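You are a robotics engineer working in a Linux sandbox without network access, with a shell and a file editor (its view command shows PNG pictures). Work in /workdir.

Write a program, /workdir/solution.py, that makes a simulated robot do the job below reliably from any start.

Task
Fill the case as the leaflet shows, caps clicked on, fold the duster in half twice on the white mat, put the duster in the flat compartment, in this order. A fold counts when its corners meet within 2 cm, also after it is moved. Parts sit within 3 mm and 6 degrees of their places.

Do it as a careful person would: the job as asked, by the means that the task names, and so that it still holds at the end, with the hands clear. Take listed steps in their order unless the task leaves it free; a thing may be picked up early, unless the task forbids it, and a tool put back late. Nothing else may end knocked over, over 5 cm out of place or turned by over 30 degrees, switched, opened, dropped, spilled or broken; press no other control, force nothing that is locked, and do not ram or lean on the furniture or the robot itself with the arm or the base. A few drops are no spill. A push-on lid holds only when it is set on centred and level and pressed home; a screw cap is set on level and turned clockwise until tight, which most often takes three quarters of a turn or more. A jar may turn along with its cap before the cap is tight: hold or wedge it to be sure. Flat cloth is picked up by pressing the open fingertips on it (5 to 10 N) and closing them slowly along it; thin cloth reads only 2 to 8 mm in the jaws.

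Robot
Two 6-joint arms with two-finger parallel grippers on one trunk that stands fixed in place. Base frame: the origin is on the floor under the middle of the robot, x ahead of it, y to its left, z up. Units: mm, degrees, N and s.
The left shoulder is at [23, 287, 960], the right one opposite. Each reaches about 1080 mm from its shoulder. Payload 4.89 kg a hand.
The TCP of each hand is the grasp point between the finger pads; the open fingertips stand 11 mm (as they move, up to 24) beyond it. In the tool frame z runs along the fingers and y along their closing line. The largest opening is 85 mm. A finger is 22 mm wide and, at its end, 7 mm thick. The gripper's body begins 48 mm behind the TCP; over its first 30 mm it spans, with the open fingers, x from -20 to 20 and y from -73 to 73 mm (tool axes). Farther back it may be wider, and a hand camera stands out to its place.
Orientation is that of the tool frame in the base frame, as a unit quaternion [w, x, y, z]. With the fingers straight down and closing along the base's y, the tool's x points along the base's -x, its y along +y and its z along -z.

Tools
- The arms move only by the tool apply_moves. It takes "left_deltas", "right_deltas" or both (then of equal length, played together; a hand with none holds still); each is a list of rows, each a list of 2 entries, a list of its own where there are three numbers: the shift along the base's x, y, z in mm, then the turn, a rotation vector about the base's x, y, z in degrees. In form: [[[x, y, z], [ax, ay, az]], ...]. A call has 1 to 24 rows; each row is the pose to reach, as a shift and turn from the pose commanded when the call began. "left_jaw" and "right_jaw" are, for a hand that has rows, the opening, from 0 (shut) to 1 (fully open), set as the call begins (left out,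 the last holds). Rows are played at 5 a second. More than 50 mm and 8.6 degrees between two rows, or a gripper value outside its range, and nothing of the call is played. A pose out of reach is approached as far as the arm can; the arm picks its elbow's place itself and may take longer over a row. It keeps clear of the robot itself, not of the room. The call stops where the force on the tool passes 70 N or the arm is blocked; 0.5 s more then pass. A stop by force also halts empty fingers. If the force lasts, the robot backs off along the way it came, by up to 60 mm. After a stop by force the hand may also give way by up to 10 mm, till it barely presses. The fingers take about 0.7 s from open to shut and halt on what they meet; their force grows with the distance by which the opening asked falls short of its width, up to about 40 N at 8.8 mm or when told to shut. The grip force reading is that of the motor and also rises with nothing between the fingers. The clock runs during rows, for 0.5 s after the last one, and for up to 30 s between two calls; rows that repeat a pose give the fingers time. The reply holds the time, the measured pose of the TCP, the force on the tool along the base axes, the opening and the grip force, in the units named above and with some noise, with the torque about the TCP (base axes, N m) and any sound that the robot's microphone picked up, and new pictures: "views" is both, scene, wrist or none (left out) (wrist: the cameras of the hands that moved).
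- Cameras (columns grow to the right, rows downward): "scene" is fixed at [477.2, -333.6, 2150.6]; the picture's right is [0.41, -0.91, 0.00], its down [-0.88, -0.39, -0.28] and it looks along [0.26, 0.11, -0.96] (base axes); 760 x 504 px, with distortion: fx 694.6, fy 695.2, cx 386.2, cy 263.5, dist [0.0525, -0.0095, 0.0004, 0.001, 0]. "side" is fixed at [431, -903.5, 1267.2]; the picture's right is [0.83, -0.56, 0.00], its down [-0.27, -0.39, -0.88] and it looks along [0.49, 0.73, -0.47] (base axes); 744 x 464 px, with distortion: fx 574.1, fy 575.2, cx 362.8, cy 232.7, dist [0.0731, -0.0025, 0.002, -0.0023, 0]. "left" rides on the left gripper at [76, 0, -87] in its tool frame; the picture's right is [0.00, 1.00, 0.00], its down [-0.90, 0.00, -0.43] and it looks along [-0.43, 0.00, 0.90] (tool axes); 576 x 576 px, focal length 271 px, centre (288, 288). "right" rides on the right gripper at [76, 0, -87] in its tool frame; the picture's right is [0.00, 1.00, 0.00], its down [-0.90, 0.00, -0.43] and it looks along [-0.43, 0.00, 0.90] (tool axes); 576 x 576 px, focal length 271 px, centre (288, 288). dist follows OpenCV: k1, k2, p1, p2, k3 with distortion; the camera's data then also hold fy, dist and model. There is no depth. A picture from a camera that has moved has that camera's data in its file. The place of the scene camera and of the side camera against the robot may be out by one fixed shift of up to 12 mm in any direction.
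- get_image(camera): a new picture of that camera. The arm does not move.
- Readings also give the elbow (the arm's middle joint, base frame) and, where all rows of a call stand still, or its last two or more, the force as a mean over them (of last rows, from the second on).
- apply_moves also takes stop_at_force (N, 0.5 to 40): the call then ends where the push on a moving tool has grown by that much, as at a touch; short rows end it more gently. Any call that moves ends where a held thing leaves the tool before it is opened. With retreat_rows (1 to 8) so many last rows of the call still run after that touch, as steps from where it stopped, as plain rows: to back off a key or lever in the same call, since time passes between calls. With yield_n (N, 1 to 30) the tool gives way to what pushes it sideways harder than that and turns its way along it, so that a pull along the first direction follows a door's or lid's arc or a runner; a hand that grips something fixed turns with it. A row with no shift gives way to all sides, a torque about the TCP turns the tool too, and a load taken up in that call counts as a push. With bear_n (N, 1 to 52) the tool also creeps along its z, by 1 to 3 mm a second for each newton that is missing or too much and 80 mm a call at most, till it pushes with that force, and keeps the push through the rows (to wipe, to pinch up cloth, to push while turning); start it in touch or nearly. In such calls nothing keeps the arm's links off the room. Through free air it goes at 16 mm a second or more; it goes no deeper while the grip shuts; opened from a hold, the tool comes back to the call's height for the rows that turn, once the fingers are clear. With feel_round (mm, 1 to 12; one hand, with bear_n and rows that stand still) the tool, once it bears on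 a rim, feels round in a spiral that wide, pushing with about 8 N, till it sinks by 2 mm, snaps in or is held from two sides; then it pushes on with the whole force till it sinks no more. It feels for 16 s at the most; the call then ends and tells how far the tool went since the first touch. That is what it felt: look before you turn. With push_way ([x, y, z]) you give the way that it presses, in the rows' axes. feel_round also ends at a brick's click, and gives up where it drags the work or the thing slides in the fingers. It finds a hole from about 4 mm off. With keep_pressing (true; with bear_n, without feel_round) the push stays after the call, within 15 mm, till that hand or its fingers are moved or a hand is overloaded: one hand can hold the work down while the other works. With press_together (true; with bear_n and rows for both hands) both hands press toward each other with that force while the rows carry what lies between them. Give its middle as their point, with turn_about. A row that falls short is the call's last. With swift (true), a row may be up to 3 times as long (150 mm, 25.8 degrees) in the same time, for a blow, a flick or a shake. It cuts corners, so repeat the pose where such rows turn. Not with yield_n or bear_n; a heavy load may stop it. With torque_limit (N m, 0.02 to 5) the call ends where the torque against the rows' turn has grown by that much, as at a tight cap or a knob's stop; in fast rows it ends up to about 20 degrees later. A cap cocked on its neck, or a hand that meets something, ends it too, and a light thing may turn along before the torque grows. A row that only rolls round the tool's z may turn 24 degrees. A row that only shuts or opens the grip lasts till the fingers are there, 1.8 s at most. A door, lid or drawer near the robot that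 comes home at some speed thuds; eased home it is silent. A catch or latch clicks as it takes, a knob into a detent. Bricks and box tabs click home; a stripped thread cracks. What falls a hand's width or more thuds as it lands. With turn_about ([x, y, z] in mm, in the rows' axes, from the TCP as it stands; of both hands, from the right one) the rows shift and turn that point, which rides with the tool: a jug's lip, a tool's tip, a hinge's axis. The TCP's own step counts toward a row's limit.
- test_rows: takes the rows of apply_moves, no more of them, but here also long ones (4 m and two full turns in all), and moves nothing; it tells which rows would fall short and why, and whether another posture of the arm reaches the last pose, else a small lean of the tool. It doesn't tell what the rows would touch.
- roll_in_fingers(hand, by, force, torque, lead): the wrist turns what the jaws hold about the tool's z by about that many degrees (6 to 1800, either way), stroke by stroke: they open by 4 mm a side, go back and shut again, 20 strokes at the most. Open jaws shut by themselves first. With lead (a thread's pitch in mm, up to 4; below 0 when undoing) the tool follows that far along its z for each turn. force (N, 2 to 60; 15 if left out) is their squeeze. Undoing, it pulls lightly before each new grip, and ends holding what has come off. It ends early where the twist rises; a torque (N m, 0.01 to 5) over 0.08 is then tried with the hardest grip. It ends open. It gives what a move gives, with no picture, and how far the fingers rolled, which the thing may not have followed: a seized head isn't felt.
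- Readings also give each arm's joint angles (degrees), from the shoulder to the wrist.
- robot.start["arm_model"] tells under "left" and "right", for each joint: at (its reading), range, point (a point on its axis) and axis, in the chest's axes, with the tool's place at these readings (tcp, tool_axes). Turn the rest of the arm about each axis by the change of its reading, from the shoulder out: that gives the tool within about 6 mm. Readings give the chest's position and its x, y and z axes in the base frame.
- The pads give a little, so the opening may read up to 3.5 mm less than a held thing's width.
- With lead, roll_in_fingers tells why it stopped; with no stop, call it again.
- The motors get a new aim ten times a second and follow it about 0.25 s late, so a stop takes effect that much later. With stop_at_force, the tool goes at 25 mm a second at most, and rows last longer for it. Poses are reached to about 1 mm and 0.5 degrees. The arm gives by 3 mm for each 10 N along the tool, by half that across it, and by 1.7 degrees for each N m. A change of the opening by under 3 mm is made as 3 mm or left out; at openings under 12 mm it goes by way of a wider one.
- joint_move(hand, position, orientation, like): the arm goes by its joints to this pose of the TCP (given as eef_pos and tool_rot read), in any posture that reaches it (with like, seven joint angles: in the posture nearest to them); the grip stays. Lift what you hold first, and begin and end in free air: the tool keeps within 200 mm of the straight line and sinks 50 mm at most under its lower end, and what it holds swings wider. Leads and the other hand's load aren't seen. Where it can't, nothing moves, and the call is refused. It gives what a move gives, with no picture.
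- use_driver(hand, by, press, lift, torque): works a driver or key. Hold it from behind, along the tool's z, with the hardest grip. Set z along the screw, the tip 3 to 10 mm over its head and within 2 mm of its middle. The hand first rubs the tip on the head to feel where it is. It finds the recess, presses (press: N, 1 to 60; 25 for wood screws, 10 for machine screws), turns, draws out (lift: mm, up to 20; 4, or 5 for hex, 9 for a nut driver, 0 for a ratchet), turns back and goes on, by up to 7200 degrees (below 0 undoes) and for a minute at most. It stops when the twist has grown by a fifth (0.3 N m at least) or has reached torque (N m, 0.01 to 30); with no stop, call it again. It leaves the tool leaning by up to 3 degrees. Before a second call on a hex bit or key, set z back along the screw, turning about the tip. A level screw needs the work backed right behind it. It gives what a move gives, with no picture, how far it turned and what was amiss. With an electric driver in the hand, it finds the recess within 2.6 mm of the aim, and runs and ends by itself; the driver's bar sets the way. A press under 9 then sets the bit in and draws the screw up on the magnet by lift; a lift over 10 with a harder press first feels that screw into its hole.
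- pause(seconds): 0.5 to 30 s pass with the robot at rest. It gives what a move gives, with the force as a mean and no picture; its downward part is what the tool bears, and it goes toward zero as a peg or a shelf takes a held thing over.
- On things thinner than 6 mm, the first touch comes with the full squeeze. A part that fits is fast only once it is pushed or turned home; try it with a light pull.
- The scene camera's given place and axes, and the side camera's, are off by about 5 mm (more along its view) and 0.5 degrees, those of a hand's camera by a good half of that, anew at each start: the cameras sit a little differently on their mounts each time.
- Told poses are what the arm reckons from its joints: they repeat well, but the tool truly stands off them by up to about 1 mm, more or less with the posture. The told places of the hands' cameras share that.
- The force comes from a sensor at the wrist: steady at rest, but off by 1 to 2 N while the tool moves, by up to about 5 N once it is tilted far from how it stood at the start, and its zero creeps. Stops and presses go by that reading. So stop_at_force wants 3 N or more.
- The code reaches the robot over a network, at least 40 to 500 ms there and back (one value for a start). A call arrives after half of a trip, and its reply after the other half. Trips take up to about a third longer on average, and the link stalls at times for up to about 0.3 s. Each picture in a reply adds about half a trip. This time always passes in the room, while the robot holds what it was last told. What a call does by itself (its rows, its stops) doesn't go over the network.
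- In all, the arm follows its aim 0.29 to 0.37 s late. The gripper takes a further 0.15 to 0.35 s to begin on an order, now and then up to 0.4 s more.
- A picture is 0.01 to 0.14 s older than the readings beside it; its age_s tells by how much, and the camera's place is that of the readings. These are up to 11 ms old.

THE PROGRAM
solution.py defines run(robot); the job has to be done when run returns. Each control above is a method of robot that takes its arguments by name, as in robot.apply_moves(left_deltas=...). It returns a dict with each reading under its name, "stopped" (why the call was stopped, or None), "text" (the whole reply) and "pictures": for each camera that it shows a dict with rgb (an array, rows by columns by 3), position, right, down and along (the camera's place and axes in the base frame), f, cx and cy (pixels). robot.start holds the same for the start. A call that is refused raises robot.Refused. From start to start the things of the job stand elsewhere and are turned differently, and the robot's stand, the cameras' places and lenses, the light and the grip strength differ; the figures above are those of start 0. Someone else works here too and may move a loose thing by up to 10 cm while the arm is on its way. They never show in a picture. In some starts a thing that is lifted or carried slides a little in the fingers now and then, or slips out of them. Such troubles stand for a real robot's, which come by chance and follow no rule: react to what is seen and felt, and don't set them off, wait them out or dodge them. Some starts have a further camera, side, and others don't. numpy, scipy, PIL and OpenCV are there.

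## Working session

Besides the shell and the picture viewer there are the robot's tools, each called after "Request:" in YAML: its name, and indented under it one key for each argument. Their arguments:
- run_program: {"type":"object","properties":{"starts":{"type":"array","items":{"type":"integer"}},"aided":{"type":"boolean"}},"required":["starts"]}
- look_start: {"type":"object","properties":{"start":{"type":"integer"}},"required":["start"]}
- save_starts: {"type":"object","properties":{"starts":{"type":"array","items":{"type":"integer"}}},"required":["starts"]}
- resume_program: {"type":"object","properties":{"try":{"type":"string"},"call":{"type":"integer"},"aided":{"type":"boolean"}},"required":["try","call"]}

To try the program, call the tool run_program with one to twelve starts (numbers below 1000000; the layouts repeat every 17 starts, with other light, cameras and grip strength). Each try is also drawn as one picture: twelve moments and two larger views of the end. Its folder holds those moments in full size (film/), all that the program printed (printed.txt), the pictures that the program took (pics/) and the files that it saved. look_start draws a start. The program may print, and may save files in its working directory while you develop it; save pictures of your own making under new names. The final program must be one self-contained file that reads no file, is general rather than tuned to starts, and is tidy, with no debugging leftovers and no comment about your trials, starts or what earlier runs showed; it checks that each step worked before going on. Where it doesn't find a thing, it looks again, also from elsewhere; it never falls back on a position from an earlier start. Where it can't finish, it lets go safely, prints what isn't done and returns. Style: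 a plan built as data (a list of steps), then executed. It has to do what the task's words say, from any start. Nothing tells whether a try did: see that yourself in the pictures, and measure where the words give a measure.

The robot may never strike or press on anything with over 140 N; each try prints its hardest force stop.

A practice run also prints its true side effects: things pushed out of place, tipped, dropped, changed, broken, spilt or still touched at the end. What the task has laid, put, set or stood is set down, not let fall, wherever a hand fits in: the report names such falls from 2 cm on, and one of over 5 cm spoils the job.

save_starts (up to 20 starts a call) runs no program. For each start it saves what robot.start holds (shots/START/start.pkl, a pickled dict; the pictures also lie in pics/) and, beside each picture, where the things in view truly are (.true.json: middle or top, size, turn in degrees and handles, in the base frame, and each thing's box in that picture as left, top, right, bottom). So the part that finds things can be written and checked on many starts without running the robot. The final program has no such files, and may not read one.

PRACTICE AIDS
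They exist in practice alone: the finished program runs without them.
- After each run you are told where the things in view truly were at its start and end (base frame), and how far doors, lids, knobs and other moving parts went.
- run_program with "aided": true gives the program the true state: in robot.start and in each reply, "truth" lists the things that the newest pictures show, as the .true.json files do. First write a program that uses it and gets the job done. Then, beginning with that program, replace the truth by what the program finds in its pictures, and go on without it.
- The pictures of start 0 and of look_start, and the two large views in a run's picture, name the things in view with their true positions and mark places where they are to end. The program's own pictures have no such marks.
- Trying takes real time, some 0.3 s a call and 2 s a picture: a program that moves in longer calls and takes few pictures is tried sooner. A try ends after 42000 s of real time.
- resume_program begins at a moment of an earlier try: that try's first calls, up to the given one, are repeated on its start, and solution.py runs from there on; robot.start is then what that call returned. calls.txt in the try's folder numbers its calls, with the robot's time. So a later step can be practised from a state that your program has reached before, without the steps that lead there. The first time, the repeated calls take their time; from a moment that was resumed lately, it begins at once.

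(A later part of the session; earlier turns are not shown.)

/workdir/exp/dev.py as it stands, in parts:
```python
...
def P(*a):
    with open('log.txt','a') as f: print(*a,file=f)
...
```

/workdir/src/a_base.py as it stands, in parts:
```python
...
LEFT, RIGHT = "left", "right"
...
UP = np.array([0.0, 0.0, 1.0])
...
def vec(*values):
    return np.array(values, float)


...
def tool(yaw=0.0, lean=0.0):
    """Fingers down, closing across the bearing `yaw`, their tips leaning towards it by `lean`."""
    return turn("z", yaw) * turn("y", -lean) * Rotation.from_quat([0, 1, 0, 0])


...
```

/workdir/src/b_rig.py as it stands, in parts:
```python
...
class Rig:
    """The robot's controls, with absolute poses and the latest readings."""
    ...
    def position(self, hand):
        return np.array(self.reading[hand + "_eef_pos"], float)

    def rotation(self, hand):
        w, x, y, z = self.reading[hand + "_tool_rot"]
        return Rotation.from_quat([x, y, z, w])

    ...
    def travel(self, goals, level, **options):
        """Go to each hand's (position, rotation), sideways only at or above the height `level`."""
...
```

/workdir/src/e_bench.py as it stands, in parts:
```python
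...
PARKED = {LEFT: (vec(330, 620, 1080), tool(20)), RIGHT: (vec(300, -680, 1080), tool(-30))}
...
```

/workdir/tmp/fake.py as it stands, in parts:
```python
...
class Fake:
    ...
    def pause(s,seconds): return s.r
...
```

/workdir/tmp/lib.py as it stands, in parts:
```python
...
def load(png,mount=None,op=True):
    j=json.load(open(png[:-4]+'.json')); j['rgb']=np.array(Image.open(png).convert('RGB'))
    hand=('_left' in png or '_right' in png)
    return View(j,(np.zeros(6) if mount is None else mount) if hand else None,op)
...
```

```bash
cd /workdir && cat src/d_vision.py exp/dev.py exp/x_case2.py exp/x_spread.py build.sh
```

```text
# ---------------------------------------------------------------- finding things

def colours(view):
    """Soft masks of the colours that tell the things apart."""
    blurred = cv2.GaussianBlur(view.rgb.astype(np.float32) / 255, (0, 0), 0.5)
    hue, sat, value = np.moveaxis(cv2.cvtColor(blurred, cv2.COLOR_RGB2HSV), -1, 0)

    def hued(middle, half, least):
        return (ramp(np.abs(wrap(hue - middle)), half + 5, half) * ramp(sat, least - 0.1, least)
                * ramp(value, 0.08, 0.16))

    teal = hued(182, 16, 0.3)
    table = cv2.blur(teal * value, (121, 121)) / (cv2.blur(teal, (121, 121)) + 1e-3) + 1e-3
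    light = ramp(value / table, 1.12, 1.35)
    grey = ramp(sat, 0.28, 0.16)
    return {"red": hued(351, 16, 0.3), "orange": hued(18, 6, 0.55), "yellow": hued(48, 14, 0.3),
            "green": hued(131, 16, 0.35), "blue": hued(223, 12, 0.35), "lens": hued(233, 11, 0.25),
            "teal": teal * light, "table": teal * (1 - light), "grey": grey,
            "white": grey * ramp(value, 0.35, 0.5), "dark": ramp(value, 0.45, 0.3) * ramp(sat, 0.55, 0.4),
            "purple": hued(268, 20, 0.25)}


def mask_of(masks, names):
    """The mask of any of the named colours, or after "not" of none of them."""
    mask = np.minimum(sum(masks[name] for name in names.split() if name != "not"), 1)
    return 1 - mask if names.startswith("not") else mask


def oblong_mean(plan, mask, inner, outer):
    """For each cell, the mean of a mask between two rectangles (half sizes in mm) round it."""
    sizes = [2 * np.round(np.broadcast_to(half, 2) / plan.scale).astype(int) + 1 for half in (inner, outer)]
    small, large = (cv2.boxFilter(plan.of(mask), -1, size.tolist(), normalize=False,
                                  borderType=cv2.BORDER_CONSTANT) for size in sizes)
    return (large - small) / (sizes[1].prod() - sizes[0].prod())


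def find_mat(view, middle, half, scale):
    """The middle of the white mat, or None."""
    masks, plan = colours(view), Plan(view, middle, half, TABLE + 2, scale)
    score = (oblong_mean(plan, mask_of(masks, "white purple"), 0, MAT / 2 - 2)
             * oblong_mean(plan, mask_of(masks, "table teal"), MAT / 2, MAT / 2 + 20)
             * ramp(oblong_mean(plan, masks["purple"], 0, MAT / 2), 0.01, 0.04))
    found = plan.peaks(score, 0.25, MAT, 1)
    return found[0][1] if found else None


def guess_case(view, middle, half):
    """Places where the case may lie, the likeliest first."""
    masks, plan = colours(view), Plan(view, middle, half, RIM, 6)
    score = (oblong_mean(plan, mask_of(masks, "grey dark"), 0, CASE / 2 - 10)
             * oblong_mean(plan, mask_of(masks, "table teal"), CASE / 2, CASE / 2 + 30))
    return [place for _, place in plan.peaks(score, 0.15, 200, 3)]


def find_dots(view, middle, half):
    """Pixels of the case's coloured dots within `half` mm of a place; two of the three will do."""
    masks, plan = colours(view), Plan(view, middle, half, RIM)
    around = plan.ring_mean(masks["grey"], 7, 9)
    whole = plan.ring_mean(view.free, 0, 7) > 0.99
    spots = {name: plan.peaks(plan.ring_mean(masks[name], 0, 4) * around * whole, 0.3, 10, 4) for name in DOTS}
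    best = (0, {})
    for names in [tuple(DOTS), *itertools.combinations(DOTS, 2)]:
        for chosen in itertools.product(*(spots[name] for name in names)):
            places = {name: place for name, (_, place) in zip(names, chosen)}
            case = Case.through(places)
            if abs(case.yaw) < 60 and all(norm(case.place(DOTS[n]) - places[n]) < 3 for n in names):
                best = max(best, (sum(score for score, _ in chosen), places), key=lambda b: b[0])
    pixels = {}
    for name, place in best[1].items():
        close = Plan(view, place, 8, RIM, 0.25)
        chroma = np.ptp(close.rgb, axis=-1)
        moments = cv2.moments(ramp(chroma, 0.3 * chroma.max(), 0.7 * chroma.max()))
        cell = vec(moments["m10"], moments["m01"]) / moments["m00"]
        pixels[name] = view.project(at(close.place(cell), RIM))
    return pixels


def case_from(view, dots):
    return Case.through({name: view.on_plane(pixel, RIM)[:2] for name, pixel in dots.items()})


def fit_mount(sightings):
    """From (view, dot pixels) at several poses: how the hand camera truly sits, the case, and the misfit."""
    def misfit(x):
        case, errors = Case(x[6:8], x[8]), [x[:3] / 3, x[3:6] / 0.3]
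        for view, dots in sightings:
            view.correct(x[:6])
            errors += [(view.project(at(case.place(DOTS[name]), RIM)) - pixel) / 0.25
                       for name, pixel in dots.items()]
        return np.concatenate(errors)

    first = case_from(*sightings[0])
    fit = least_squares(misfit, np.r_[np.zeros(6), first.middle, first.yaw])
    return fit.x[:6], Case(fit.x[6:8], fit.x[8]), float(np.sqrt(np.mean(fit.fun ** 2)))


def likeness(view, masks, name, foot, half):
    """A ground plan, how much each of its cells looks like the part's foot, and where that can be told."""
    score, seen = 1.0, True
    for names, height, inner, outer, enough in KINDS[name].marks:
        if foot[2] > TABLE and (names == "table" or names.startswith("not")):
            continue
        plan = Plan(view, foot, half, foot[2] + height, 2.0)
        shown = plan.ring_mean(view.free, inner, outer)
        share = plan.ring_mean(mask_of(masks, names), inner, outer) / np.maximum(shown, 0.1)
        score = score * ramp(share, 0, enough)
        seen = seen & (shown > (0.5 if outer > KINDS[name].radius else 0.9))
    return plan, score * seen, seen


def envelope(name, foot):
    """Points round a standing part."""
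    kind = KINDS[name]
    ring = (kind.radius + 2) * heading(np.arange(0, 360, 30)).T
    return np.array([foot + at(point, z) for point in ring for z in (0, min(kind.height, 82))])


def edge_lines(name, foot, eye):
    """The lines along which a part shows sharp edges to a camera at `eye`."""
    lines = []
    for height, radius, half in KINDS[name].edges:
        angles = bearing(eye - foot) + np.linspace(-half, half, int(half / 3))
        lines.append(foot + np.column_stack([radius * heading(angles).T, np.full(len(angles), height)]))
    if name == "blower":
        middle, axes = foot + UP * BULB[0], BULB[1]
        sight = (eye - middle) / axes
        across = unit(np.cross(sight, vec(0.3, 1, 0)))
        circle = heading(np.linspace(0, 360, 90)).T @ np.array([across, np.cross(unit(sight), across)])
        lines.append(middle + axes * (sight / norm(sight) ** 2 + circle * np.sqrt(1 - norm(sight) ** -2)))
    return lines


def fit_part(view, name, foot):
    """The place of a part to a fraction of a millimetre, from its edges and a rough place."""
    image = cv2.GaussianBlur(view.rgb.astype(np.float32), (0, 0), 0.7)
    for step, count in ((0.8, 8), (0.2, 5)):
        lines = edge_lines(name, foot, view.position)
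        tangents = np.vstack([np.gradient(view.project(line), axis=0) for line in lines])
        normals = 0.7 * tangents[:, ::-1] * (1, -1) / np.linalg.norm(tangents, axis=1, keepdims=True)
        shifts = step * np.array([(i, j, 0) for i in range(-count, count + 1) for j in range(-count, count + 1)])
        pixels = view.project(np.vstack(lines) + shifts[:, None])
        contrast = np.linalg.norm(view.sample(pixels + normals, image) - view.sample(pixels - normals, image), axis=2)
        foot = foot + shifts[np.sqrt(contrast).mean(1).argmax()]
    return foot[:2]


# ================================================================ dev hooks (not part of the final program)
import time, pickle, os, traceback, sys
T0=time.time(); DEV={'n':0,'truth':None,'img':0}
def P(*a):
    with open('log.txt','a') as f: print(*a,file=f)
def thing(name):
    r=[t for t in (DEV['truth'] or []) if t['name']==name]
    return r[0] if r else None
def true_corners():
    d=thing('duster'); return None if d is None else np.array(d['own_corners'])
_init=Rig.__init__
def _rinit(s,robot):
    if 'arm_model' not in robot.start:
        st=pickle.load(open('/workdir/shots/1/start.pkl','rb')); robot.start['arm_model']=st['arm_model']
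    DEV['truth']=robot.start.get('truth'); _init(s,robot)
Rig.__init__=_rinit
_call=Rig.call
def _c(s,control,**a):
    r=_call(s,control,**a); DEV['n']+=1
    if r.get('truth'): DEV['truth']=r['truth']
    fr=[f.name for f in traceback.extract_stack()[:-1] if f.name not in('move','go','shift','stay','travel','view','run','<module>','follow','_c','wrapped','_run_module_as_main','_run_code','snap')][-2:]
    hs=[h for h in HANDS if h+'_deltas' in a or a.get('hand')==h]
    ex=[l for l in r['text'].split('\n') if not l.startswith(('left_','right_','chest','t:','left joints','right joints')) and l.strip() and control!='get_image']
    d=thing('duster') if DEV.get('cloth') else None
    P('#%d t=%.0f r=%.0f'%(DEV['n'],s.reading['t'],time.time()-T0),'/'.join(fr),control if control!='apply_moves' else '',*['%s%s F%s g%.1f/%.0f'%(h[0],s.position(h),s.force(h).round(0).astype(int),s.gap(h),s.reading[h+'_gripper_force']) for h in hs],
      '' if d is None else '%s %.2f'%(str(np.array(d['own_corners']).astype(int).tolist()).replace(' ',''),d['lies_open']),' | '.join(ex)[:260])
    if 'heard' in r['text'] and not DEV.get('keys'): DEV['keys']=1; P('KEYS',[k for k in r if not k.startswith(('left','right'))])
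    return r
Rig.call=_c
NAMES={'red eyepiece':'red eyepiece','yellow eyepiece':'yellow eyepiece','blue eyepiece':'blue eyepiece','brass extender tube':'tube','lens fluid bottle':'bottle','orange dust blower':'blower','white eye cap':'white cap','green tube cap':'green cap','teal bottle cap':'teal cap'}
def tr(name): return [(t['centre'],t['tilt']) for t in (DEV['truth'] or []) if NAMES.get(t['name'])==name]
def spy(owner,name,after=None):
    f=owner[name] if isinstance(owner,dict) else getattr(owner,name)
    def wrapped(*a,**k):
        if after is None: P('=====',name,[x for x in a[1:] if isinstance(x,(str,int,float))])
        r=f(*a,**k)
        if after: P('  >>',name,after(r,*a))
        return r
    if isinstance(owner,dict): owner[name]=wrapped
    else: setattr(owner,name,wrapped)
spy(Bench,'seat'); spy(Bench,'cap'); spy(Bench,'survey'); spy(Bench,'put_back'); spy(Bench,'press')
spy(Bench,'plan_hold',lambda r,*a:np.round(r))
spy(Bench,'lower',lambda r,*a:round(r,1))
spy(Bench,'shows',lambda r,s,n,*a:(r,tr(n)))
spy(Bench,'follow_case',lambda r,s:(r,s.case.middle.round(1),round(s.case.yaw,2)))
spy(Bench,'notice',lambda r,s,v:(len(r),len(s.loose),sum(s.left.values()),'WRONG' if DEV['truth'] and any(tr(n) and min(norm(np.array(c[:2])-p) for c,_ in tr(n))>10 for n,p in s.loose) else '',' '.join('%s%s'%(n[:3]+n[-3:],p.round().astype(int).tolist()) for n,p in s.loose)))
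spy(globals(),'fit_part',lambda r,v,n,f:(n,r.round(1),(r-f[:2]).round(1),min([(np.array(c[:2])-r).round(1).tolist() for c,_ in tr(n)],key=norm,default=None)))
spy(globals(),'fit_mount',lambda r,s:(r[0].round(2),r[1].middle.round(1),round(r[1].yaw,2),round(r[2],2),[len(d) for _,d in s]))
if 'Outline' in globals():
    _oi=Outline.__init__
    def _o(s,plan,*a,**k):
        name='o%03d'%DEV['n']; C=true_corners()
        im=np.clip(plan.rgb[:,:,::-1]*(215/np.percentile(plan.rgb,97)),0,255).astype(np.uint8).copy()
        pickle.dump(dict(rgb=plan.rgb.astype(np.uint8),seen=plan.seen,origin=plan.origin,scale=plan.scale,true=C),open(name+'.pkl','wb'))
        try: _oi(s,plan,*a,**k)
        except Trouble: cv2.imwrite(name+'.png',im); raise
        cv2.polylines(im,[plan.cell(s.points).round().astype(np.int32)],True,(0,255,0),1)
        if C is not None:
            for i,c in enumerate(C): cv2.circle(im,tuple(plan.cell(c).round().astype(int).tolist()),4,(0,0,255),-1 if c[2]<747 else 1)
        im=np.ascontiguousarray(im.transpose(1,0,2)[::-1,::-1]); H,W=im.shape[:2]
        for i in s.tips:
            x,y=plan.cell(s.point(i)); cv2.putText(im,'%d'%s.angles[i],(int(W-y),int(H-x)),0,0.6,(255,120,0),2)
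        cv2.putText(im,'cover %.2f %s'%(s.cover,'' if s.whole else 'cut'),(90,70),0,0.9,(0,255,255),2)
        cv2.imwrite(name+'.png',im[40:-40,40:-40]); P('OUTLINE',name,'cover %.3f'%s.cover,'whole',s.whole,'tips',[(s.point(i).round().astype(int).tolist(),int(s.angles[i])) for i in s.tips])
    Outline.__init__=_o
# the green cap is not pushed while held, so that the fingertip press gets tried
_cap=Bench.cap
def _cp(s,name,hole):
    if name=='white cap' and hole=='red eyepiece' or name=='teal cap':
        sh=s.rig.shift; s.rig.shift=lambda *a,**k:None
        try: return _cap(s,name,hole)
        finally: s.rig.shift=sh
    return _cap(s,name,hole)
Bench.cap=_cp
def run(robot):
    rig=Rig(robot); DEV['cloth']=1
    d=Duster(rig,np.array(thing('white mat')['top']))
    try: d.spread(); print('FLAT')
    except Trouble as e: print(e)
#!/bin/bash
# ./build.sh            -> clean program ; ./build.sh exp/x.py -> with dev hooks (+ experiment overriding run)
cd /workdir
if [ -z "$1" ]; then cat src/*.py > solution.py; else cat src/*.py exp/dev.py "$@" > solution.py; fi
python3 -c "exec(compile(open('solution.py').read(),'solution.py','exec'))" && wc -l solution.py; date
```

```bash
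cd /workdir && cat src/f_cloth.py; grep -n "" runs/009_start3/log.txt | tail -60 | cut -c1-260
```

```text
# ---------------------------------------------------------------- the duster's outline

SIDE = 270.0  # side of the duster


def purple_mask(plan):
    rgb = cv2.GaussianBlur(plan.rgb, (0, 0), 0.8)
    grey = rgb.min(-1)
    white = np.median(rgb[plan.seen & (grey >= np.percentile(grey[plan.seen], 93))], axis=0)
    r, g, b = np.moveaxis(rgb * (200 / np.maximum(white, 1)), -1, 0)
    mask = (((r + b) / 2 - g) > 0.16 * (g + 25)) & (r > 0.97 * g) & (b > 1.08 * g) & (r < 1.25 * b)
    mask = cv2.morphologyEx((mask & plan.seen).astype(np.uint8), cv2.MORPH_CLOSE, np.ones((3, 3)))
    return mask


class Outline:
    """The duster's silhouette on the table, counter-clockwise in steps of 1 mm."""

    def __init__(self, plan):
        self.plan = plan
        contours, _ = cv2.findContours(purple_mask(plan), cv2.RETR_EXTERNAL, cv2.CHAIN_APPROX_NONE)
        largest = max(contours, key=cv2.contourArea, default=None)
        if largest is None or cv2.contourArea(largest) * plan.scale ** 2 < 2500:
            raise Trouble("the duster is not in view")
        hidden = cv2.dilate((~plan.seen).astype(np.uint8), np.ones((5, 5)))
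        self.whole = not hidden[largest[:, 0, 1], largest[:, 0, 0]].any()
        points = plan.place(largest[:, 0])
        if cross2(points, np.roll(points, -1, 0)).sum() < 0:
            points = points[::-1]
        points = np.mean([np.roll(points, k, 0) for k in (-2, -1, 0, 1, 2)], axis=0)
        loop = np.vstack([points, points[:1]])
        run = np.concatenate([[0], np.cumsum(np.linalg.norm(np.diff(loop, axis=0), axis=1))])
        marks = np.arange(0, run[-1], 1.0)
        self.points = np.column_stack([np.interp(marks, run, loop[:, k]) for k in (0, 1)])
        moments = cv2.moments(self.points.astype(np.float32))
        self.cover = moments["m00"] / SIDE ** 2
        self.middle = vec(moments["m10"], moments["m01"]) / moments["m00"]
        ahead, behind = (np.roll(self.points, k, 0) - self.points for k in (-28, 28))
        self.angles = np.degrees(np.arctan2(cross2(ahead, behind), (ahead * behind).sum(1))) % 360
        lowest = np.min([np.roll(self.angles, k) for k in range(-20, 21)], axis=0)
        self.tips = [int(i) for i in np.flatnonzero((self.angles == lowest) & (self.angles < 152))]

    def point(self, index):
        return self.points[index % len(self.points)]

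    def stretch(self, first, last):
        """The points from one index counter-clockwise to another."""
        return self.point(np.arange(first, first + (last - first) % len(self.points) + 1))

    def inward(self, index):
        ahead = unit(self.point(index + 28) - self.point(index))
        return heading(bearing(ahead) + self.angles[index % len(self.points)] / 2)

    def bulge(self, first, last):
        """How far the outline between two indices strays from the straight line."""
        points = self.stretch(first, last)
        return float(np.abs(cross2(unit(points[-1] - points[0]), points - points[0])).max())

    def ends(self):
        """The two tips that lie farthest apart."""
        hull = cv2.convexHull(self.points.astype(np.float32), returnPoints=False)[:, 0]
        spans = np.linalg.norm(self.points[hull][:, None] - self.points[hull][None], axis=2)
        return [int(hull[i]) for i in np.unravel_index(spans.argmax(), spans.shape)]

    def free_edge(self):
        """The two tips most likely to be the ends of one of the duster's own edges, or None."""
        best = (np.inf, None)
        for first, last in itertools.permutations(self.tips, 2):
            length = norm(self.point(first) - self.point(last)) / SIDE
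            angles = self.angles[[first, last]]
            if 0.91 < length < 1.04 and self.bulge(first, last) < 22 and angles.max() < 112:
                doubt = (np.abs(angles - 92).sum() + self.bulge(first, last)
                         + 300 * abs(length - 0.985))
                best = min(best, (doubt, (first, last)))
        return best[1] if best[0] < 75 else None

    def box(self):
        """Corners (counter-clockwise) of the rectangle round the outline, and the share it fills."""
        rectangle = cv2.minAreaRect(self.points.astype(np.float32))
        corners = cv2.boxPoints(rectangle).astype(float)
        return corners, self.cover * SIDE ** 2 / (rectangle[1][0] * rectangle[1][1])

    def is_flat(self):
        corners, fill = self.box()
        gaps = [np.linalg.norm(self.points - corner, axis=1).min() for corner in corners]
        return self.cover > 0.92 and fill > 0.93 and max(gaps) < 14


# ---------------------------------------------------------------- handling the duster

class Duster:
    """Spreads, folds and moves the duster on the mat."""

    def __init__(self, rig, mat):
        self.rig = rig
        self.mat = mat
        self.floor = mat[2]
        self.clear = self.floor + 150

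    def look(self, hand=LEFT, target=None, distance=390):
        rig = self.rig
        target = self.mat if target is None else at(target, self.floor)
        yaw = 0.0 if hand == LEFT else rig.arms[hand].radial(target)
        rig.travel({hand: rig.viewpoint(hand, target, distance, yaw)}, self.clear)
        return Outline(Plan(rig.view(hand), self.mat, 340, self.floor + 2))

    def park(self):
        """Take the right hand out of the way, above the table beside the case."""
        spot = at(self.mat[:2] + (-130, -420), self.floor + 230)
        if norm(self.rig.position(RIGHT) - spot) > 20:
            self.rig.travel({RIGHT: (spot, tool(0))}, self.clear + 30)

    def grip_pose(self, hand, spot, closing):
        """Pose with the shut fingertips on the mat at the spot, closing along a direction."""
        arm = self.rig.arms[hand]
        options = []
        for side, swing, lean in itertools.product((90, -90), (0, 15, -15, 30, -30, 45, -45),
                                                   (0, 8, -8, 16, -16, 24, -24, 32, -32)):
            yaw = bearing(closing) + side + swing
            rotation = tool(yaw, lean)
            tips = at(spot, self.floor + 11 * abs(np.sin(np.radians(lean))))
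            position = tips - rotation.apply(UP) * TIP
            camera = position + rotation.apply(CAMERA)
            twist = abs(arm.twist(position, rotation))
            if arm.slack(position, rotation) < 12 or twist > 150 or camera[2] < self.floor + 60:
                continue
            over_case = camera[1] < self.mat[1] - 170 and camera[2] < self.floor + 150
            by_leaflet = camera[0] > self.mat[0] + 165
            cost = abs(swing) + 1.5 * abs(lean) + twist / 30 + 200 * (over_case + by_leaflet)
            options.append((cost, len(options), position, rotation))
        if not options:
            raise Trouble("the duster lies out of reach")
        return min(options)[2:]

    def pinch(self, grips, opening=44, force=12):
        """Pinch the cloth at each hand's (spot, closing direction); returns whether all hold it."""
        rig = self.rig
        poses = {hand: self.grip_pose(hand, *grip) for hand, grip in grips.items()}
        rig.travel({hand: (p + UP * 45, r) for hand, (p, r) in poses.items()}, self.clear, jaw=opening)
        rig.move({hand: [(p + UP * 1.5, r)] for hand, (p, r) in poses.items()}, step=22)
        rig.stay(grips, bear_n=force, dwell=2)
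        rig.stay(grips, bear_n=force, dwell=1, jaw=0)
        rig.shift(grips, UP * 14, step=8)
        return all(rig.gap(hand) > 0.45 for hand in grips)

    def let_go(self, hands, away=None):
        rig = self.rig
        rig.stay(hands, jaw=30, dwell=1)
        rig.shift(hands, UP * 60 + (0 if away is None else at(away, 0)), step=30)

    def carry(self, paths, **options):
        """Move the fingertips along (point, rotation) paths; returns whether the cloth stayed in."""
        rig = self.rig
        poses = {}
        for hand, path in paths.items():
            poses[hand] = []
            for point, rotation in path:
                rotation = rig.arms[hand].eased(point - rotation.apply(UP) * TIP, rotation, 25)
                poses[hand].append((point - rotation.apply(UP) * TIP, rotation))
        stopped = rig.move(poses, **options)
        return not stopped and all(rig.gap(hand) > 0.45 for hand in paths)

    def tips(self, hand):
        return self.rig.position(hand) + self.rig.rotation(hand).apply(UP) * TIP

    def yaw(self, hand):
        return bearing(self.rig.rotation(hand).apply(vec(0, 1, 0))) - 90

    def trail(self, outline, tip):
        """Hang the duster from one tip and lay it out along the mat; the left hand keeps hold."""
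        inward = outline.inward(tip)
        if not self.pinch({LEFT: (outline.point(tip) + inward * 24, inward)}):
            return False
        x, y = self.mat[:2] + (-55, -165)
        here, held = self.tips(LEFT), tool(0)
        return self.carry({LEFT: [(at(here, self.floor + 150), tool(self.yaw(LEFT))),
                                  (vec(x, y + 30, self.floor + 400), held)]}, dwell=2) and \
            self.carry({LEFT: [(vec(x, y, self.floor + 375), held),
                               (vec(x, y + 375, self.floor + 18), held)]}, step=36)

    def drape(self, span, drop):
        """Lift the duster in both hands, `span` apart, and lay it down away from the robot."""
        now = {hand: self.tips(hand) for hand in HANDS}
        swing = wrap(90 - bearing(now[LEFT] - now[RIGHT]))
        middle = (now[LEFT] + now[RIGHT]) / 2
        held = {hand: self.yaw(hand) for hand in HANDS}
        goal = self.mat[:2] + (-15, -15)
        start, end = goal - (drop - 110, 0), goal + (112, 0)
        start[0] = max(start[0], self.mat[0] - 175)
        top = self.floor + drop + 25

        def row(centre, z, fraction, width):
            across = heading(90 - swing * (1 - fraction)) * width / 2
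            return {hand: (at(centre[:2] + across * sign, z),
                           tool(self.rig.arms[hand].radial(centre) + np.clip(
                               wrap(held[hand] + swing * fraction - self.rig.arms[hand].radial(centre)), -150, 150)))
                    for hand, sign in zip(HANDS, (1, -1))}

        def follow(rows, **options):
            return self.carry({hand: [r[hand] for r in rows] for hand in HANDS}, **options)

        first = norm(now[LEFT] - now[RIGHT])
        rows = [row(middle, self.floor + 130, 0, first)]
        rows += [row(middle[:2] + (start - middle[:2]) * f, self.floor + 130 + (top - self.floor - 130) * f,
                     f, first + (span - first) * f) for f in (0.34, 0.67, 1)]
        return follow(rows, dwell=3) and follow([row(start + (15, 0), top - 25, 1, span),
                                                 row(end, self.floor + 14, 1, span)], step=34)

    def sort_hands(self, first, second):
        """Share two (spot, closing) grips between the hands so that the arms do not cross."""
        leftward = heading(self.rig.arms[RIGHT].radial(self.mat) / 2 + 50)
        if (first[0] - second[0]) @ leftward < 0:
            first, second = second, first
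        return {LEFT: first, RIGHT: second}

    def edge_grips(self, a, b, margin=17, depth=30):
        """Grips inside both ends of the edge from a to b, which has the cloth on its left."""
        along = unit(b - a)
        inward = heading(bearing(along) + 90)
        return self.sort_hands((a + along * margin + inward * depth, inward),
                               (b - along * margin + inward * depth, inward))

    def open_by_edge(self, outline, edge):
        a, b = (outline.point(i) for i in edge)
        sharpest = outline.angles[list(edge)].min()
        grips = self.edge_grips(a, b, 17 + 30 / np.tan(np.radians(np.clip(sharpest, 55, 90))))
        span = norm(grips[LEFT][0] - grips[RIGHT][0])
        if self.pinch(grips):
            self.drape(span, SIDE - 20)
        self.let_go(HANDS)

    def open_kite(self):
        """With a corner in the left hand, take an edge in the right and lay two corners free."""
        corner = self.tips(LEFT)[:2]
        outline = self.look(RIGHT, corner - (0, 230), 330)
        tail = int(np.linalg.norm(outline.points - corner, axis=1).argmax())
        if norm(outline.point(tail) - corner) < 1.18 * SIDE:
            return False
        reach = {way: next((n for n in range(30, 130) if outline.bulge(*(tail, tail + way * n)[::way]) > 5), 130)
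                 for way in (1, -1)}
        way = max(reach, key=reach.get)
        index = tail + way * int(np.clip(reach[way] - 25, 70, 100))
        inward = heading(bearing(outline.point(index + 15) - outline.point(index - 15)) + 90)
        spot = outline.point(index) + inward * 26
        if self.pinch({RIGHT: (spot, inward)}):
            self.drape(norm(spot - corner) + 5, 240)
        self.let_go(HANDS)
        return True

    def spread(self):
        """Work the crumpled duster flat: by a tip, then by a corner and an edge, then by two corners."""
        for _ in range(ROUNDS):
            self.park()
            outline = self.look()
            if outline.is_flat():
                return outline
            edge = outline.free_edge() if outline.cover > 0.4 else None
            if edge:
                self.open_by_edge(outline, edge)
                continue
            tip = min(outline.ends(), key=lambda i: outline.point(i)[1])
            near = [i for i in outline.tips if norm(outline.point(i) - outline.point(tip)) < 35]
            tip = min(near, key=lambda i: outline.angles[i], default=tip)
            if not (self.trail(outline, tip) and self.open_kite()):
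                self.let_go([LEFT])
        raise Trouble("the duster could not be spread out")
ROUNDS = 6
137:  >> lower 32.5
138:#82 t=146 r=415 take/let_go  r[ 302.6 -421.8  828.6] F[0 0 0] g46.4/0  
139:#83 t=148 r=419 let_go/hover  r[ 302.6 -421.1  904.7] F[0 0 0] g46.4/0  
140:===== survey ['yellow eyepiece']
141:#84 t=151 r=424 survey/hover  r[ 422.6 -496.6 1060.1] F[0 0 0] g85.2/0  
142:#85 t=151 r=427 take/survey get_image  
143:  >> notice (7, 7, 7, '', 'redece[278, -502] yelece[302, -422] grecap[354, -638] whicap[278, -614] whicap[420, -416] whicap[536, -598] teacap[484, -426]')
144:  >> plan_hold [ 0. -1. 44.]
145:#86 t=154 r=433 take/hover  r[ 302.5 -422.2  889.7] F[0 0 0] g85.2/0  
146:#87 t=154 r=435 bring/take get_image  
147:  >> notice (4, 7, 7, '', 'redece[278, -503] yelece[302, -421] grecap[354, -638] whicap[420, -417] whicap[276, -615] whicap[536, -598] teacap[484, -426]')
148:  >> fit_part ('yellow eyepiece', array([ 302.3, -421.7]), array([ 0. , -0.6]), [0.7, 0.7])
149:#88 t=156 r=440 take/lower  r[ 302.5 -421.1  830.1] F[0 0 0] g51.1/0  
150:#89 t=157 r=442 take/lower  r[ 302.5 -421.2  830.1] F[1 0 0] g51.1/0  right hand out of reach, approached as far as the arm can: row 1 (row 1: the arm would meet the robot's body; short by 34.0 mm and 0.0 degrees)
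151:  >> lower 34.0
152:#90 t=158 r=445 take/let_go  r[ 302.5 -421.2  830.1] F[0 0 0] g46.4/0  
153:#91 t=160 r=450 let_go/hover  r[ 302.5 -421.3  904.9] F[0 0 0] g46.4/0  
154:===== survey ['yellow eyepiece']
155:#92 t=162 r=456 survey/hover  r[ 422.2 -495.7 1060.3] F[0 1 0] g85.2/0  
156:#93 t=162 r=457 take/survey get_image  
157:  >> notice (7, 7, 7, '', 'redece[278, -503] yelece[302, -421] grecap[354, -639] whicap[278, -615] whicap[420, -417] whicap[536, -599] teacap[486, -425]')
158:  >> plan_hold [ 0. -0. 44.]
159:#94 t=165 r=465 take/hover  r[ 302.3 -421.6  889.7] F[1 0 0] g85.2/0  
160:#95 t=165 r=466 bring/take get_image  
161:  >> notice (4, 7, 7, '', 'redece[278, -503] yelece[302, -421] grecap[354, -639] whicap[278, -615] whicap[420, -415] whicap[536, -599] teacap[486, -425]')
162:  >> fit_part ('yellow eyepiece', array([ 302.6, -421.5]), array([1., 0.]), [0.4, 0.5])
163:#96 t=167 r=472 take/lower  r[ 302.7 -421.3  830.4] F[1 0 0] g51.1/0  
164:#97 t=168 r=474 take/lower  r[ 302.7 -421.3  830.3] F[0 0 0] g51.1/0  right hand out of reach, approached as far as the arm can: row 1 (row 1: the arm would meet the robot's body; short by 34.0 mm and 0.0 degrees)
165:  >> lower 34.2
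166:#98 t=170 r=478 take/let_go  r[ 302.7 -421.3  830.3] F[0 0 0] g46.4/0  
167:#99 t=172 r=483 let_go/hover  r[ 302.5 -420.9  905.1] F[1 0 0] g46.4/0  
168:===== survey ['yellow eyepiece']
169:#100 t=174 r=487 survey/hover  r[ 421.8 -496.  1059.5] F[0 0 0] g85.2/0  
170:#101 t=174 r=489 take/survey get_image  
171:  >> notice (7, 7, 7, '', 'redece[279, -503] yelece[303, -421] grecap[355, -639] whicap[277, -615] whicap[421, -417] whicap[535, -599] teacap[485, -425]')
172:  >> plan_hold [ 0. -0. 44.]
173:#102 t=177 r=495 take/hover  r[ 303.8 -420.8  890.2] F[0 0 0] g85.2/0  
174:#103 t=177 r=496 bring/take get_image  
175:  >> notice (4, 7, 7, '', 'redece[277, -503] yelece[301, -421] grecap[355, -639] whicap[277, -615] whicap[419, -417] whicap[535, -599] teacap[485, -425]')
176:  >> fit_part ('yellow eyepiece', array([ 302.2, -421.6]), array([ 1. , -0.2]), [0.8, 0.6])
177:#104 t=179 r=500 take/lower  r[ 301.9 -421.9  833.1] F[1 0 0] g51.1/0  right hand out of reach, approached as far as the arm can: row 2 (row 2: the arm would meet the robot's body; short by 5.0 mm and 0.0 degrees)
178:#105 t=180 r=502 take/lower  r[ 301.8 -422.1  833.5] F[0 0 0] g51.1/0  right hand out of reach, approached as far as the arm can: row 1 (row 1: the arm would meet the robot's body; short by 37.0 mm and 0.0 degrees)
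179:  >> lower 37.4
180:#106 t=181 r=505 take/let_go  r[ 301.8 -422.1  833.5] F[0 0 0] g46.4/0  
181:#107 t=183 r=509 let_go/hover  r[ 301.8 -421.9  905.2] F[0 0 0] g46.4/0  
182:===== survey ['yellow eyepiece']
183:#108 t=185 r=514 survey/hover  r[ 422.2 -495.6 1059.7] F[0 0 0] g85.2/0  
184:#109 t=185 r=516 take/survey get_image  
185:  >> notice (7, 7, 7, '', 'redece[279, -503] yelece[303, -421] grecap[355, -639] whicap[421, -417] whicap[277, -615] whicap[537, -599] teacap[485, -425]')
186:  >> plan_hold [ 0. -0. 44.]
187:#110 t=188 r=522 take/hover  r[ 303.7 -421.2  890.3] F[1 0 0] g85.2/0  
188:#111 t=188 r=524 bring/take get_image  
189:  >> notice (4, 7, 7, '', 'redece[277, -503] yelece[303, -421] grecap[355, -639] whicap[277, -615] whicap[421, -417] whicap[537, -599] teacap[485, -425]')
190:  >> fit_part ('yellow eyepiece', array([ 302.1, -421.3]), array([-0.6, -0.6]), [0.9, 0.3])
191:#112 t=190 r=528 take/lower  r[ 301.7 -420.6  832.3] F[1 0 0] g51.1/0  right hand out of reach, approached as far as the arm can: row 2 (row 2: the arm would meet the robot's body; short by 4.0 mm and 0.0 degrees)
192:#113 t=191 r=531 take/lower  r[ 301.7 -420.6  832.3] F[1 0 0] g51.1/0  right hand out of reach, approached as far as the arm can: row 1 (row 1: the arm would meet the robot's body; short by 36.0 mm and 0.0 degrees)
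193:  >> lower 36.2
194:#114 t=193 r=535 take/let_go  r[ 301.7 -420.6  832.3] F[0 0 0] g46.4/0  
195:#115 t=195 r=541 let_go/hover  r[ 301.6 -420.9  904.9] F[0 0 0] g46.4/0  
196:#116 t=198 r=549   l[ 330.3  620.3 1080.1] F[0 0 1] g85.2/0 r[ 299.8 -679.2 1079.6] F[0 0 0] g46.4/0  
```

```bash
cd /workdir && ls runs/009_start3 runs/009_start3/film | head -40; grep -n "KEYS\|press\|heard" runs/009_start17/log.txt runs/009_start31/log.txt | cut -c1-250; python3 -c "
import pickle
s=pickle.load(open('shots/3/start.pkl','rb'))
print(s.keys()); print(s['arm_model']['right']); print(s['text'])"
```

```text
runs/009_start3:
calls.txt
film
film.png
log.txt
pics
printed.txt
solution.py

runs/009_start3/film:
00_0s.png
01_19s.png
02_32s.png
03_47s.png
04_58s.png
05_76s.png
06_94s.png
07_113s.png
08_128s.png
09_151s.png
10_170s.png
11_198s.png
runs/009_start17/log.txt:170:===== press ['bottle', 814.0]
runs/009_start17/log.txt:171:#104 t=213 r=606 press/hover  r[1006.8 -183.4  904.6] F[ 0 -2  0] g0.0/26  
runs/009_start17/log.txt:172:#105 t=215 r=609 press/lower  r[1007.3 -183.1  873.9] F[ 0 -3  0] g0.0/26  
runs/009_start17/log.txt:173:#106 t=217 r=614 press/lower  r[1007.1 -183.7  855.2] F[ 0 -3  5] g0.0/23  
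runs/009_start17/log.txt:175:#107 t=219 r=624 cap/press  r[1007.8 -183.4  853.1] F[-2 -2 34] g0.0/24  heard: snap
runs/009_start17/log.txt:176:KEYS ['stopped', 'text', 't', 'chest position', 'chest axes', 'heard', 'truth', 'pictures']
runs/009_start17/log.txt:177:#108 t=221 r=631 press/hover  r[1005.6 -184.2  880.8] F[ 0 -2  0] g0.0/26  
runs/009_start17/log.txt:200:===== press ['tube', 812.0]
runs/009_start17/log.txt:201:#122 t=249 r=719 press/hover  r[1002.1 -245.1  904.7] F[ 0 -2  0] g0.0/27  
runs/009_start17/log.txt:202:#123 t=250 r=722 press/lower  r[1001.8 -245.1  872.1] F[ 0 -2 -1] g0.0/28  
runs/009_start17/log.txt:203:#124 t=252 r=728 press/lower  r[1002.4 -244.5  852.8] F[ 0 -3  6] g0.0/24  
runs/009_start17/log.txt:205:#125 t=255 r=734 cap/press  r[1002.4 -244.1  851. ] F[-4 -4 35] g0.0/24  heard: snap
runs/009_start17/log.txt:206:#126 t=257 r=739 press/hover  r[1001.5 -244.9  881. ] F[ 0 -2 -1] g0.0/28  
runs/009_start17/log.txt:229:===== press ['blue eyepiece', 796.0]
runs/009_start17/log.txt:230:#140 t=284 r=807 press/hover  r[ 935.5 -238.7  904.6] F[ 0 -1  0] g0.0/20  
runs/009_start17/log.txt:231:#141 t=286 r=811 press/lower  r[ 934.2 -237.9  854.1] F[0 0 0] g0.0/20  
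runs/009_start17/log.txt:232:#142 t=288 r=816 press/lower  r[ 934.4 -238.3  835.1] F[0 0 0] g0.0/24  stopped in row 1 (right hand): the force on the tool changed by as much as was asked; the commanded pose now lies on the row's line, as far along as 
runs/009_start17/log.txt:234:#143 t=291 r=823 cap/press  r[ 934.5 -238.   833.2] F[-6 -2 34] g0.0/24  heard: snap
runs/009_start17/log.txt:235:#144 t=293 r=829 press/hover  r[ 934.5 -238.1  883.7] F[1 0 0] g0.0/20  
runs/009_start17/log.txt:268:===== press ['yellow eyepiece', 796.0]
runs/009_start17/log.txt:269:#164 t=330 r=947 press/hover  r[ 949.7 -174.7  904.4] F[ 0 -2  0] g0.0/23  
runs/009_start17/log.txt:270:#165 t=332 r=951 press/lower  r[ 949.1 -174.   855.2] F[ 0 -1  0] g0.0/23  
runs/009_start17/log.txt:271:#166 t=334 r=956 press/lower  r[ 949.3 -174.4  835.4] F[ 0 -2  8] g0.0/24  
runs/009_start17/log.txt:273:#167 t=336 r=966 cap/press  r[ 949.4 -174.4  833.7] F[-4 -1 34] g0.0/24  heard: snap
runs/009_start17/log.txt:274:#168 t=338 r=973 press/hover  r[ 948.8 -174.3  883.2] F[0 0 0] g0.0/23  
runs/009_start17/log.txt:300:===== press ['red eyepiece', 796.0]
runs/009_start17/log.txt:301:#183 t=366 r=1065 press/hover  r[ 952.5 -113.8  904. ] F[ 0 -3 -1] g0.0/27  
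runs/009_start17/log.txt:302:#184 t=368 r=1070 press/lower  r[ 952.5 -113.5  856.3] F[ 0 -2  0] g0.0/27  
runs/009_start17/log.txt:303:#185 t=370 r=1076 press/lower  r[ 952.6 -113.2  836.6] F[-1 -2  6] g0.0/24  
runs/009_start17/log.txt:305:#186 t=372 r=1086 cap/press  r[ 952.6 -113.1  834.8] F[-4 -2 35] g0.0/24  heard: snap
runs/009_start17/log.txt:306:#187 t=374 r=1094 press/hover  r[ 952.2 -113.3  882.3] F[ 0 -2 -1] g0.0/26  
runs/009_start31/log.txt:169:===== press ['bottle', 814.0]
runs/009_start31/log.txt:170:#102 t=181 r=534 press/hover  r[899.7  -2.3 905.4] F[0 1 0] g0.0/29  
runs/009_start31/log.txt:171:#103 t=182 r=538 press/lower  r[899.7  -1.9 873.1] F[0 0 1] g0.0/30  
runs/009_start31/log.txt:172:#104 t=184 r=545 press/lower  r[900.7  -2.  853.7] F[-1  0  8] g0.0/28  
runs/009_start31/log.txt:174:#105 t=186 r=555 cap/press  r[900.9  -2.3 851.8] F[-2  0 35] g0.0/28  heard: snap
runs/009_start31/log.txt:175:KEYS ['stopped', 'text', 't', 'chest position', 'chest axes', 'heard', 'truth', 'pictures']
runs/009_start31/log.txt:176:#106 t=187 r=561 press/hover  r[899.1  -1.5 883.3] F[0 1 0] g0.0/30  
runs/009_start31/log.txt:196:#117 t=204 r=611 _cp/cap  r[892.1 -65.9 836.5] F[-2  0 15] g45.2/38  heard: snap
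runs/009_start31/log.txt:218:#130 t=224 r=679 _cp/cap  r[824.7 -64.1 822.4] F[-3  0 16] g38.0/37  heard: snap
runs/009_start31/log.txt:238:#142 t=244 r=737 bring/lower  r[ 8.302e+02 -8.000e-01  8.211e+02] F[1 1 1] g38.0/38  heard: snap | stopped in row 1 (right hand): the force on the tool changed by as much as was asked; the commanded pose now lies on the r
runs/009_start31/log.txt:263:===== press ['red eyepiece', 796.0]
runs/009_start31/log.txt:264:#157 t=267 r=790 press/hover  r[839.5  65.3 905.4] F[0 0 0] g0.0/31  
runs/009_start31/log.txt:265:#158 t=268 r=794 press/lower  r[840.1  64.3 854.3] F[0 0 0] g0.0/31  
runs/009_start31/log.txt:266:#159 t=270 r=798 press/lower  r[839.8  65.8 835.2] F[-1 -1  7] g0.0/28  
runs/009_start31/log.txt:268:#160 t=272 r=806 cap/press  r[840.1  65.8 833.5] F[-4 -2 34] g0.0/28  heard: snap
runs/009_start31/log.txt:269:#161 t=274 r=812 press/hover  r[840.3  64.4 884.2] F[0 0 0] g0.0/31  
dict_keys(['stopped', 'text', 't', 'left_eef_pos', 'left_tool_rot', 'left_contact_force', 'left_torque', 'left_finger_gap', 'left_gripper_force', 'left_joint angles', 'left_elbow', 'right_eef_pos', 'right_tool_rot', 'right_contact_force', 'right_torque', 'right_finger_gap', 'right_gripper_force', 'right_joint angles', 'right_elbow', 'chest position', 'chest axes', 'pictures', 'arm_model'])
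{'at': [-87.13, 2.99, 0.0, 97.25, 100.17, 90.0, -87.18], 'range': [[-170.0, 170.0], [-95.0, 112.0], [0.0, 0.0], [2.0, 164.0], [-66.0, 273.0], [-170.0, 170.0], [-175.0, 175.0]], 'point': [[60.0, -420.0, 0.0], [197.8, -413.1, 0.0], [197.8, -413.1, 0.0], [68.1, -441.8, 424.4], [87.4, -827.0, 354.8], [214.2, -820.7, 354.8], [219.2, -920.4, 254.6]], 'axis': [[0.0, 0.0, 1.0], [0.9987, 0.05, 0.0], [0.0, 0.0, 0.0], [0.9987, 0.05, 0.0], [-0.9987, -0.05, 0.0], [-0.05, 0.9987, 0.0011], [-0.0001, 0.0011, -1.0]], 'slides': [False, False, False, False, False, False, False], 'tcp': [219.2, -920.3, 112.6], 'tool_axes': [[-1.0, -0.0008, 0.0001], [-0.0008, 1.0, 0.0011], [-0.0001, 0.0011, -1.0]]}
t: 0.0
left_eef_pos: [468.2, -73.2, 1017.4]
left_tool_rot: [0.0, 0.0, 1.0, 0.0]
left_contact_force: [0.0, 0.0, 0.0]
left_torque: [0.0, 0.0, 0.0]
left_finger_gap: 85.2
left_gripper_force: 0.1
left_joint angles: [38.3, 20.2, 0.0, 84.4, 104.6, 90.0, 38.3]
left_elbow: [170.9, 322.9, 1358.9]
right_eef_pos: [219.0, -920.4, 1072.6]
right_tool_rot: [0.0, 0.0, 1.0, 0.001]
right_contact_force: [0.0, 0.0, 0.0]
right_torque: [0.0, 0.0, 0.0]
right_finger_gap: 85.2
right_gripper_force: 0.0
right_joint angles: [-87.1, 3.0, 0.0, 97.3, 100.2, 90.0, -87.2]
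right_elbow: [68.0, -442.0, 1384.0]
chest position: [0.0, -0.0, 960.0]
chest axes: [[1.0, -0.0002, 0.0], [0.0002, 1.0, 0.0], [0.0, 0.0, 1.0]]
```

```bash
cd /workdir && cat > exp/x_reach.py <<'EOF'
def run(robot):
    rig=Rig(robot)
    rig.travel({LEFT:PARKED[LEFT],RIGHT:(vec(420,-420,900),tool(0))},1000)
    def test(hand,poses):
        p0,r0=rig.position(hand),rig.rotation(hand)
        rows=[[(p-p0).tolist(),(r*r0.inv()).as_rotvec(degrees=True).tolist()] for p,r in poses]
        t=time.time()
        try: r=robot.test_rows(**{hand+'_deltas':rows})
        except robot.Refused as e: P('REFUSED',e); return None
        return r
    r=test(RIGHT,[(vec(302,-421,900),tool(0)),(vec(302,-421,790),tool(0))]); P(r)
    r=test(RIGHT,[(vec(402,-421,900),tool(0)),(vec(402,-421,790),tool(0))]); P(r)
    for (x,y) in ((302,-421),(278,-502),(278,-614),(270,-330),(300,-200),(270,-100)):
        for z in (790,764):
            out=[]
            for yaw in (-135,-90,-45,0,45,90,135):
                s=''
                for lean in (-24,-12,0,12,24):
                    rot=tool(yaw,lean); p=vec(x,y,z)
                    r=test(RIGHT,[(p+UP*110,rot),(p,rot)])
                    s+='?' if r is None else ('x' if 'short' in r['text'] and 'body' in r['text'] else 'o' if 'short by' in r['text'] else '.')
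                out.append('%d:%s'%(yaw,s))
            P(x,y,z,' '.join(out))
    P(robot.pause(seconds=0.5)['t'])
EOF
./build.sh exp/x_reach.py
```

```text
1294 solution.py
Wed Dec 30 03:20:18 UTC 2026
```

Request:
run_program:
  starts: [3]

```text
start 3: the program ran to its end; ended at 102 s after 424 calls; force stops 0; side effects: none; picture: runs/010_start3/film.png
truly, at the start (base frame, mm): eyepiece case middle [439.0, -255.0, 752.0], turned -91.0 degrees; red eyepiece middle [278.0, -502.0, 771.0], turned 65.0 degrees; yellow eyepiece middle [303.0, -421.0, 771.0], turned 76.0 degrees; blue eyepiece middle [548.0, -505.0, 771.0], turned -3.0 degrees; brass extender tube middle [525.0, -675.0, 779.0], turned 109.0 degrees; lens fluid bottle middle [374.0, -527.0, 780.0], turned -168.0 degrees; orange dust blower middle [556.0, -400.0, 791.0], turned 8.0 degrees; white eye cap middle [278.0, -614.0, 747.0], turned 65.0 degrees; white eye cap middle [421.0, -416.0, 747.0], turned -45.0 degrees; white eye cap middle [537.0, -598.0, 747.0], turned 60.0 degrees; green tube cap middle [354.0, -639.0, 747.0], turned -96.0 degrees; teal bottle cap middle [486.0, -424.0, 747.0], turned -134.0 degrees; duster middle [394.0, 60.0, 760.0], its own corners [[372.0, 137.0, 743.0], [425.0, 61.0, 743.0], [471.0, -49.0, 747.0], [354.0, 43.0, 743.0]], 25% lying open; white mat top [440.0, 50.0, 742.0], turned -90.0 degrees; flat compartment top [374.0, -253.0, 745.0], turned -91.0 degrees; finned lamp block middle [410.0, -1010.0, 762.0], turned -90.0 degrees
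truly, at the end (base frame, mm): eyepiece case middle [439.0, -255.0, 752.0], turned -91.0 degrees; red eyepiece middle [278.0, -502.0, 771.0], turned 65.0 degrees; yellow eyepiece middle [303.0, -421.0, 771.0], turned 76.0 degrees; blue eyepiece middle [548.0, -505.0, 771.0], turned -3.0 degrees; brass extender tube middle [525.0, -675.0, 779.0], turned 109.0 degrees; lens fluid bottle middle [374.0, -527.0, 780.0], turned -168.0 degrees; orange dust blower middle [556.0, -400.0, 791.0], turned 8.0 degrees; white eye cap middle [278.0, -614.0, 747.0], turned 65.0 degrees; white eye cap middle [421.0, -416.0, 747.0], turned -45.0 degrees; white eye cap middle [537.0, -598.0, 747.0], turned 60.0 degrees; green tube cap middle [354.0, -639.0, 747.0], turned -96.0 degrees; teal bottle cap middle [486.0, -424.0, 747.0], turned -134.0 degrees; duster middle [394.0, 60.0, 760.0], its own corners [[372.0, 137.0, 743.0], [425.0, 61.0, 743.0], [471.0, -49.0, 747.0], [354.0, 43.0, 743.0]], 25% lying open; white mat top [440.0, 50.0, 742.0], turned -90.0 degrees; flat compartment top [374.0, -253.0, 745.0], turned -91.0 degrees; eyepiece leaflet middle [787.0, -209.0, 873.0], turned -95.0 degrees
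```

```bash
cd /workdir && cat runs/010_start3/log.txt | cut -c1-900
```

```text
#1 t=5 r=11   l[ 330.1  620.  1079.9] F[0 0 0] g85.2/0 r[ 420.4 -419.5  900.2] F[0 0 0] g85.2/0  
{'stopped': None, 'text': "right hand would fall short: row 2 (row 2: the arm would meet the robot's body; short by 43.0 mm and 0.0 degrees; no clear posture reaches the last pose from here; it does with the tool turned by [-11.0, 11.0, 0.0] degrees about the base axes)", 'right hand would fall short': "row 2 (row 2: the arm would meet the robot's body; short by 43.0 mm and 0.0 degrees; no clear posture reaches the last pose from here; it does with the tool turned by [-11.0, 11.0, 0.0] degrees about the base axes)", 'pictures': {}}
{'stopped': None, 'text': 'every row is in reach', 'every row is in reach': '', 'pictures': {}}
302 -421 790 -135:xxx.. -90:.xxxx -45:..xxx 0:..xxx 45:..xxx 90:xxxx. 135:xxx..
302 -421 764 -135:xxx.. -90:xxxxx -45:..xxx 0:..xxx 45:..xxx 90:xxxxx 135:xxx..
278 -502 790 -135:xxxx. -90:.xxxx -45:..xxx 0:..xxx 45:.xxxx 90:xxxx. 135:xoooo
278 -502 764 -135:xxxx. -90:.xxxx -45:..xxx 0:..xxx 45:.xxxx 90:xxxx. 135:xxooo
278 -614 790 -135:..... -90:...xx -45:...xx 0:...xx 45:..... 90:xx... 135:xoooo
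278 -614 764 -135:..... -90:...xx -45:...xx 0:...xx 45:..... 90:xx... 135:xoooo
270 -330 790 -135:xxx.. -90:xxxx. -45:.xxxx 0:..xxx 45:..xxx 90:.xxxx 135:xxxx.
270 -330 764 -135:xxx.. -90:xxxx. -45:.xxxx 0:..xxx 45:..xxx 90:.xxxx 135:xxxx.
300 -200 790 -135:x.... -90:x.... -45:..... 0:....x 45:....x 90:....x 135:.....
300 -200 764 -135:xx... -90:x.... -45:..... 0:....x 45:...xx 90:....x 135:.....
270 -100 790 -135:..... -90:..... -45:..... 0:..... 45:..... 90:..... 135:.....
270 -100 764 -135:..... -90:..... -45:..... 0:..... 45:..... 90:..... 135:.....
101.6
```

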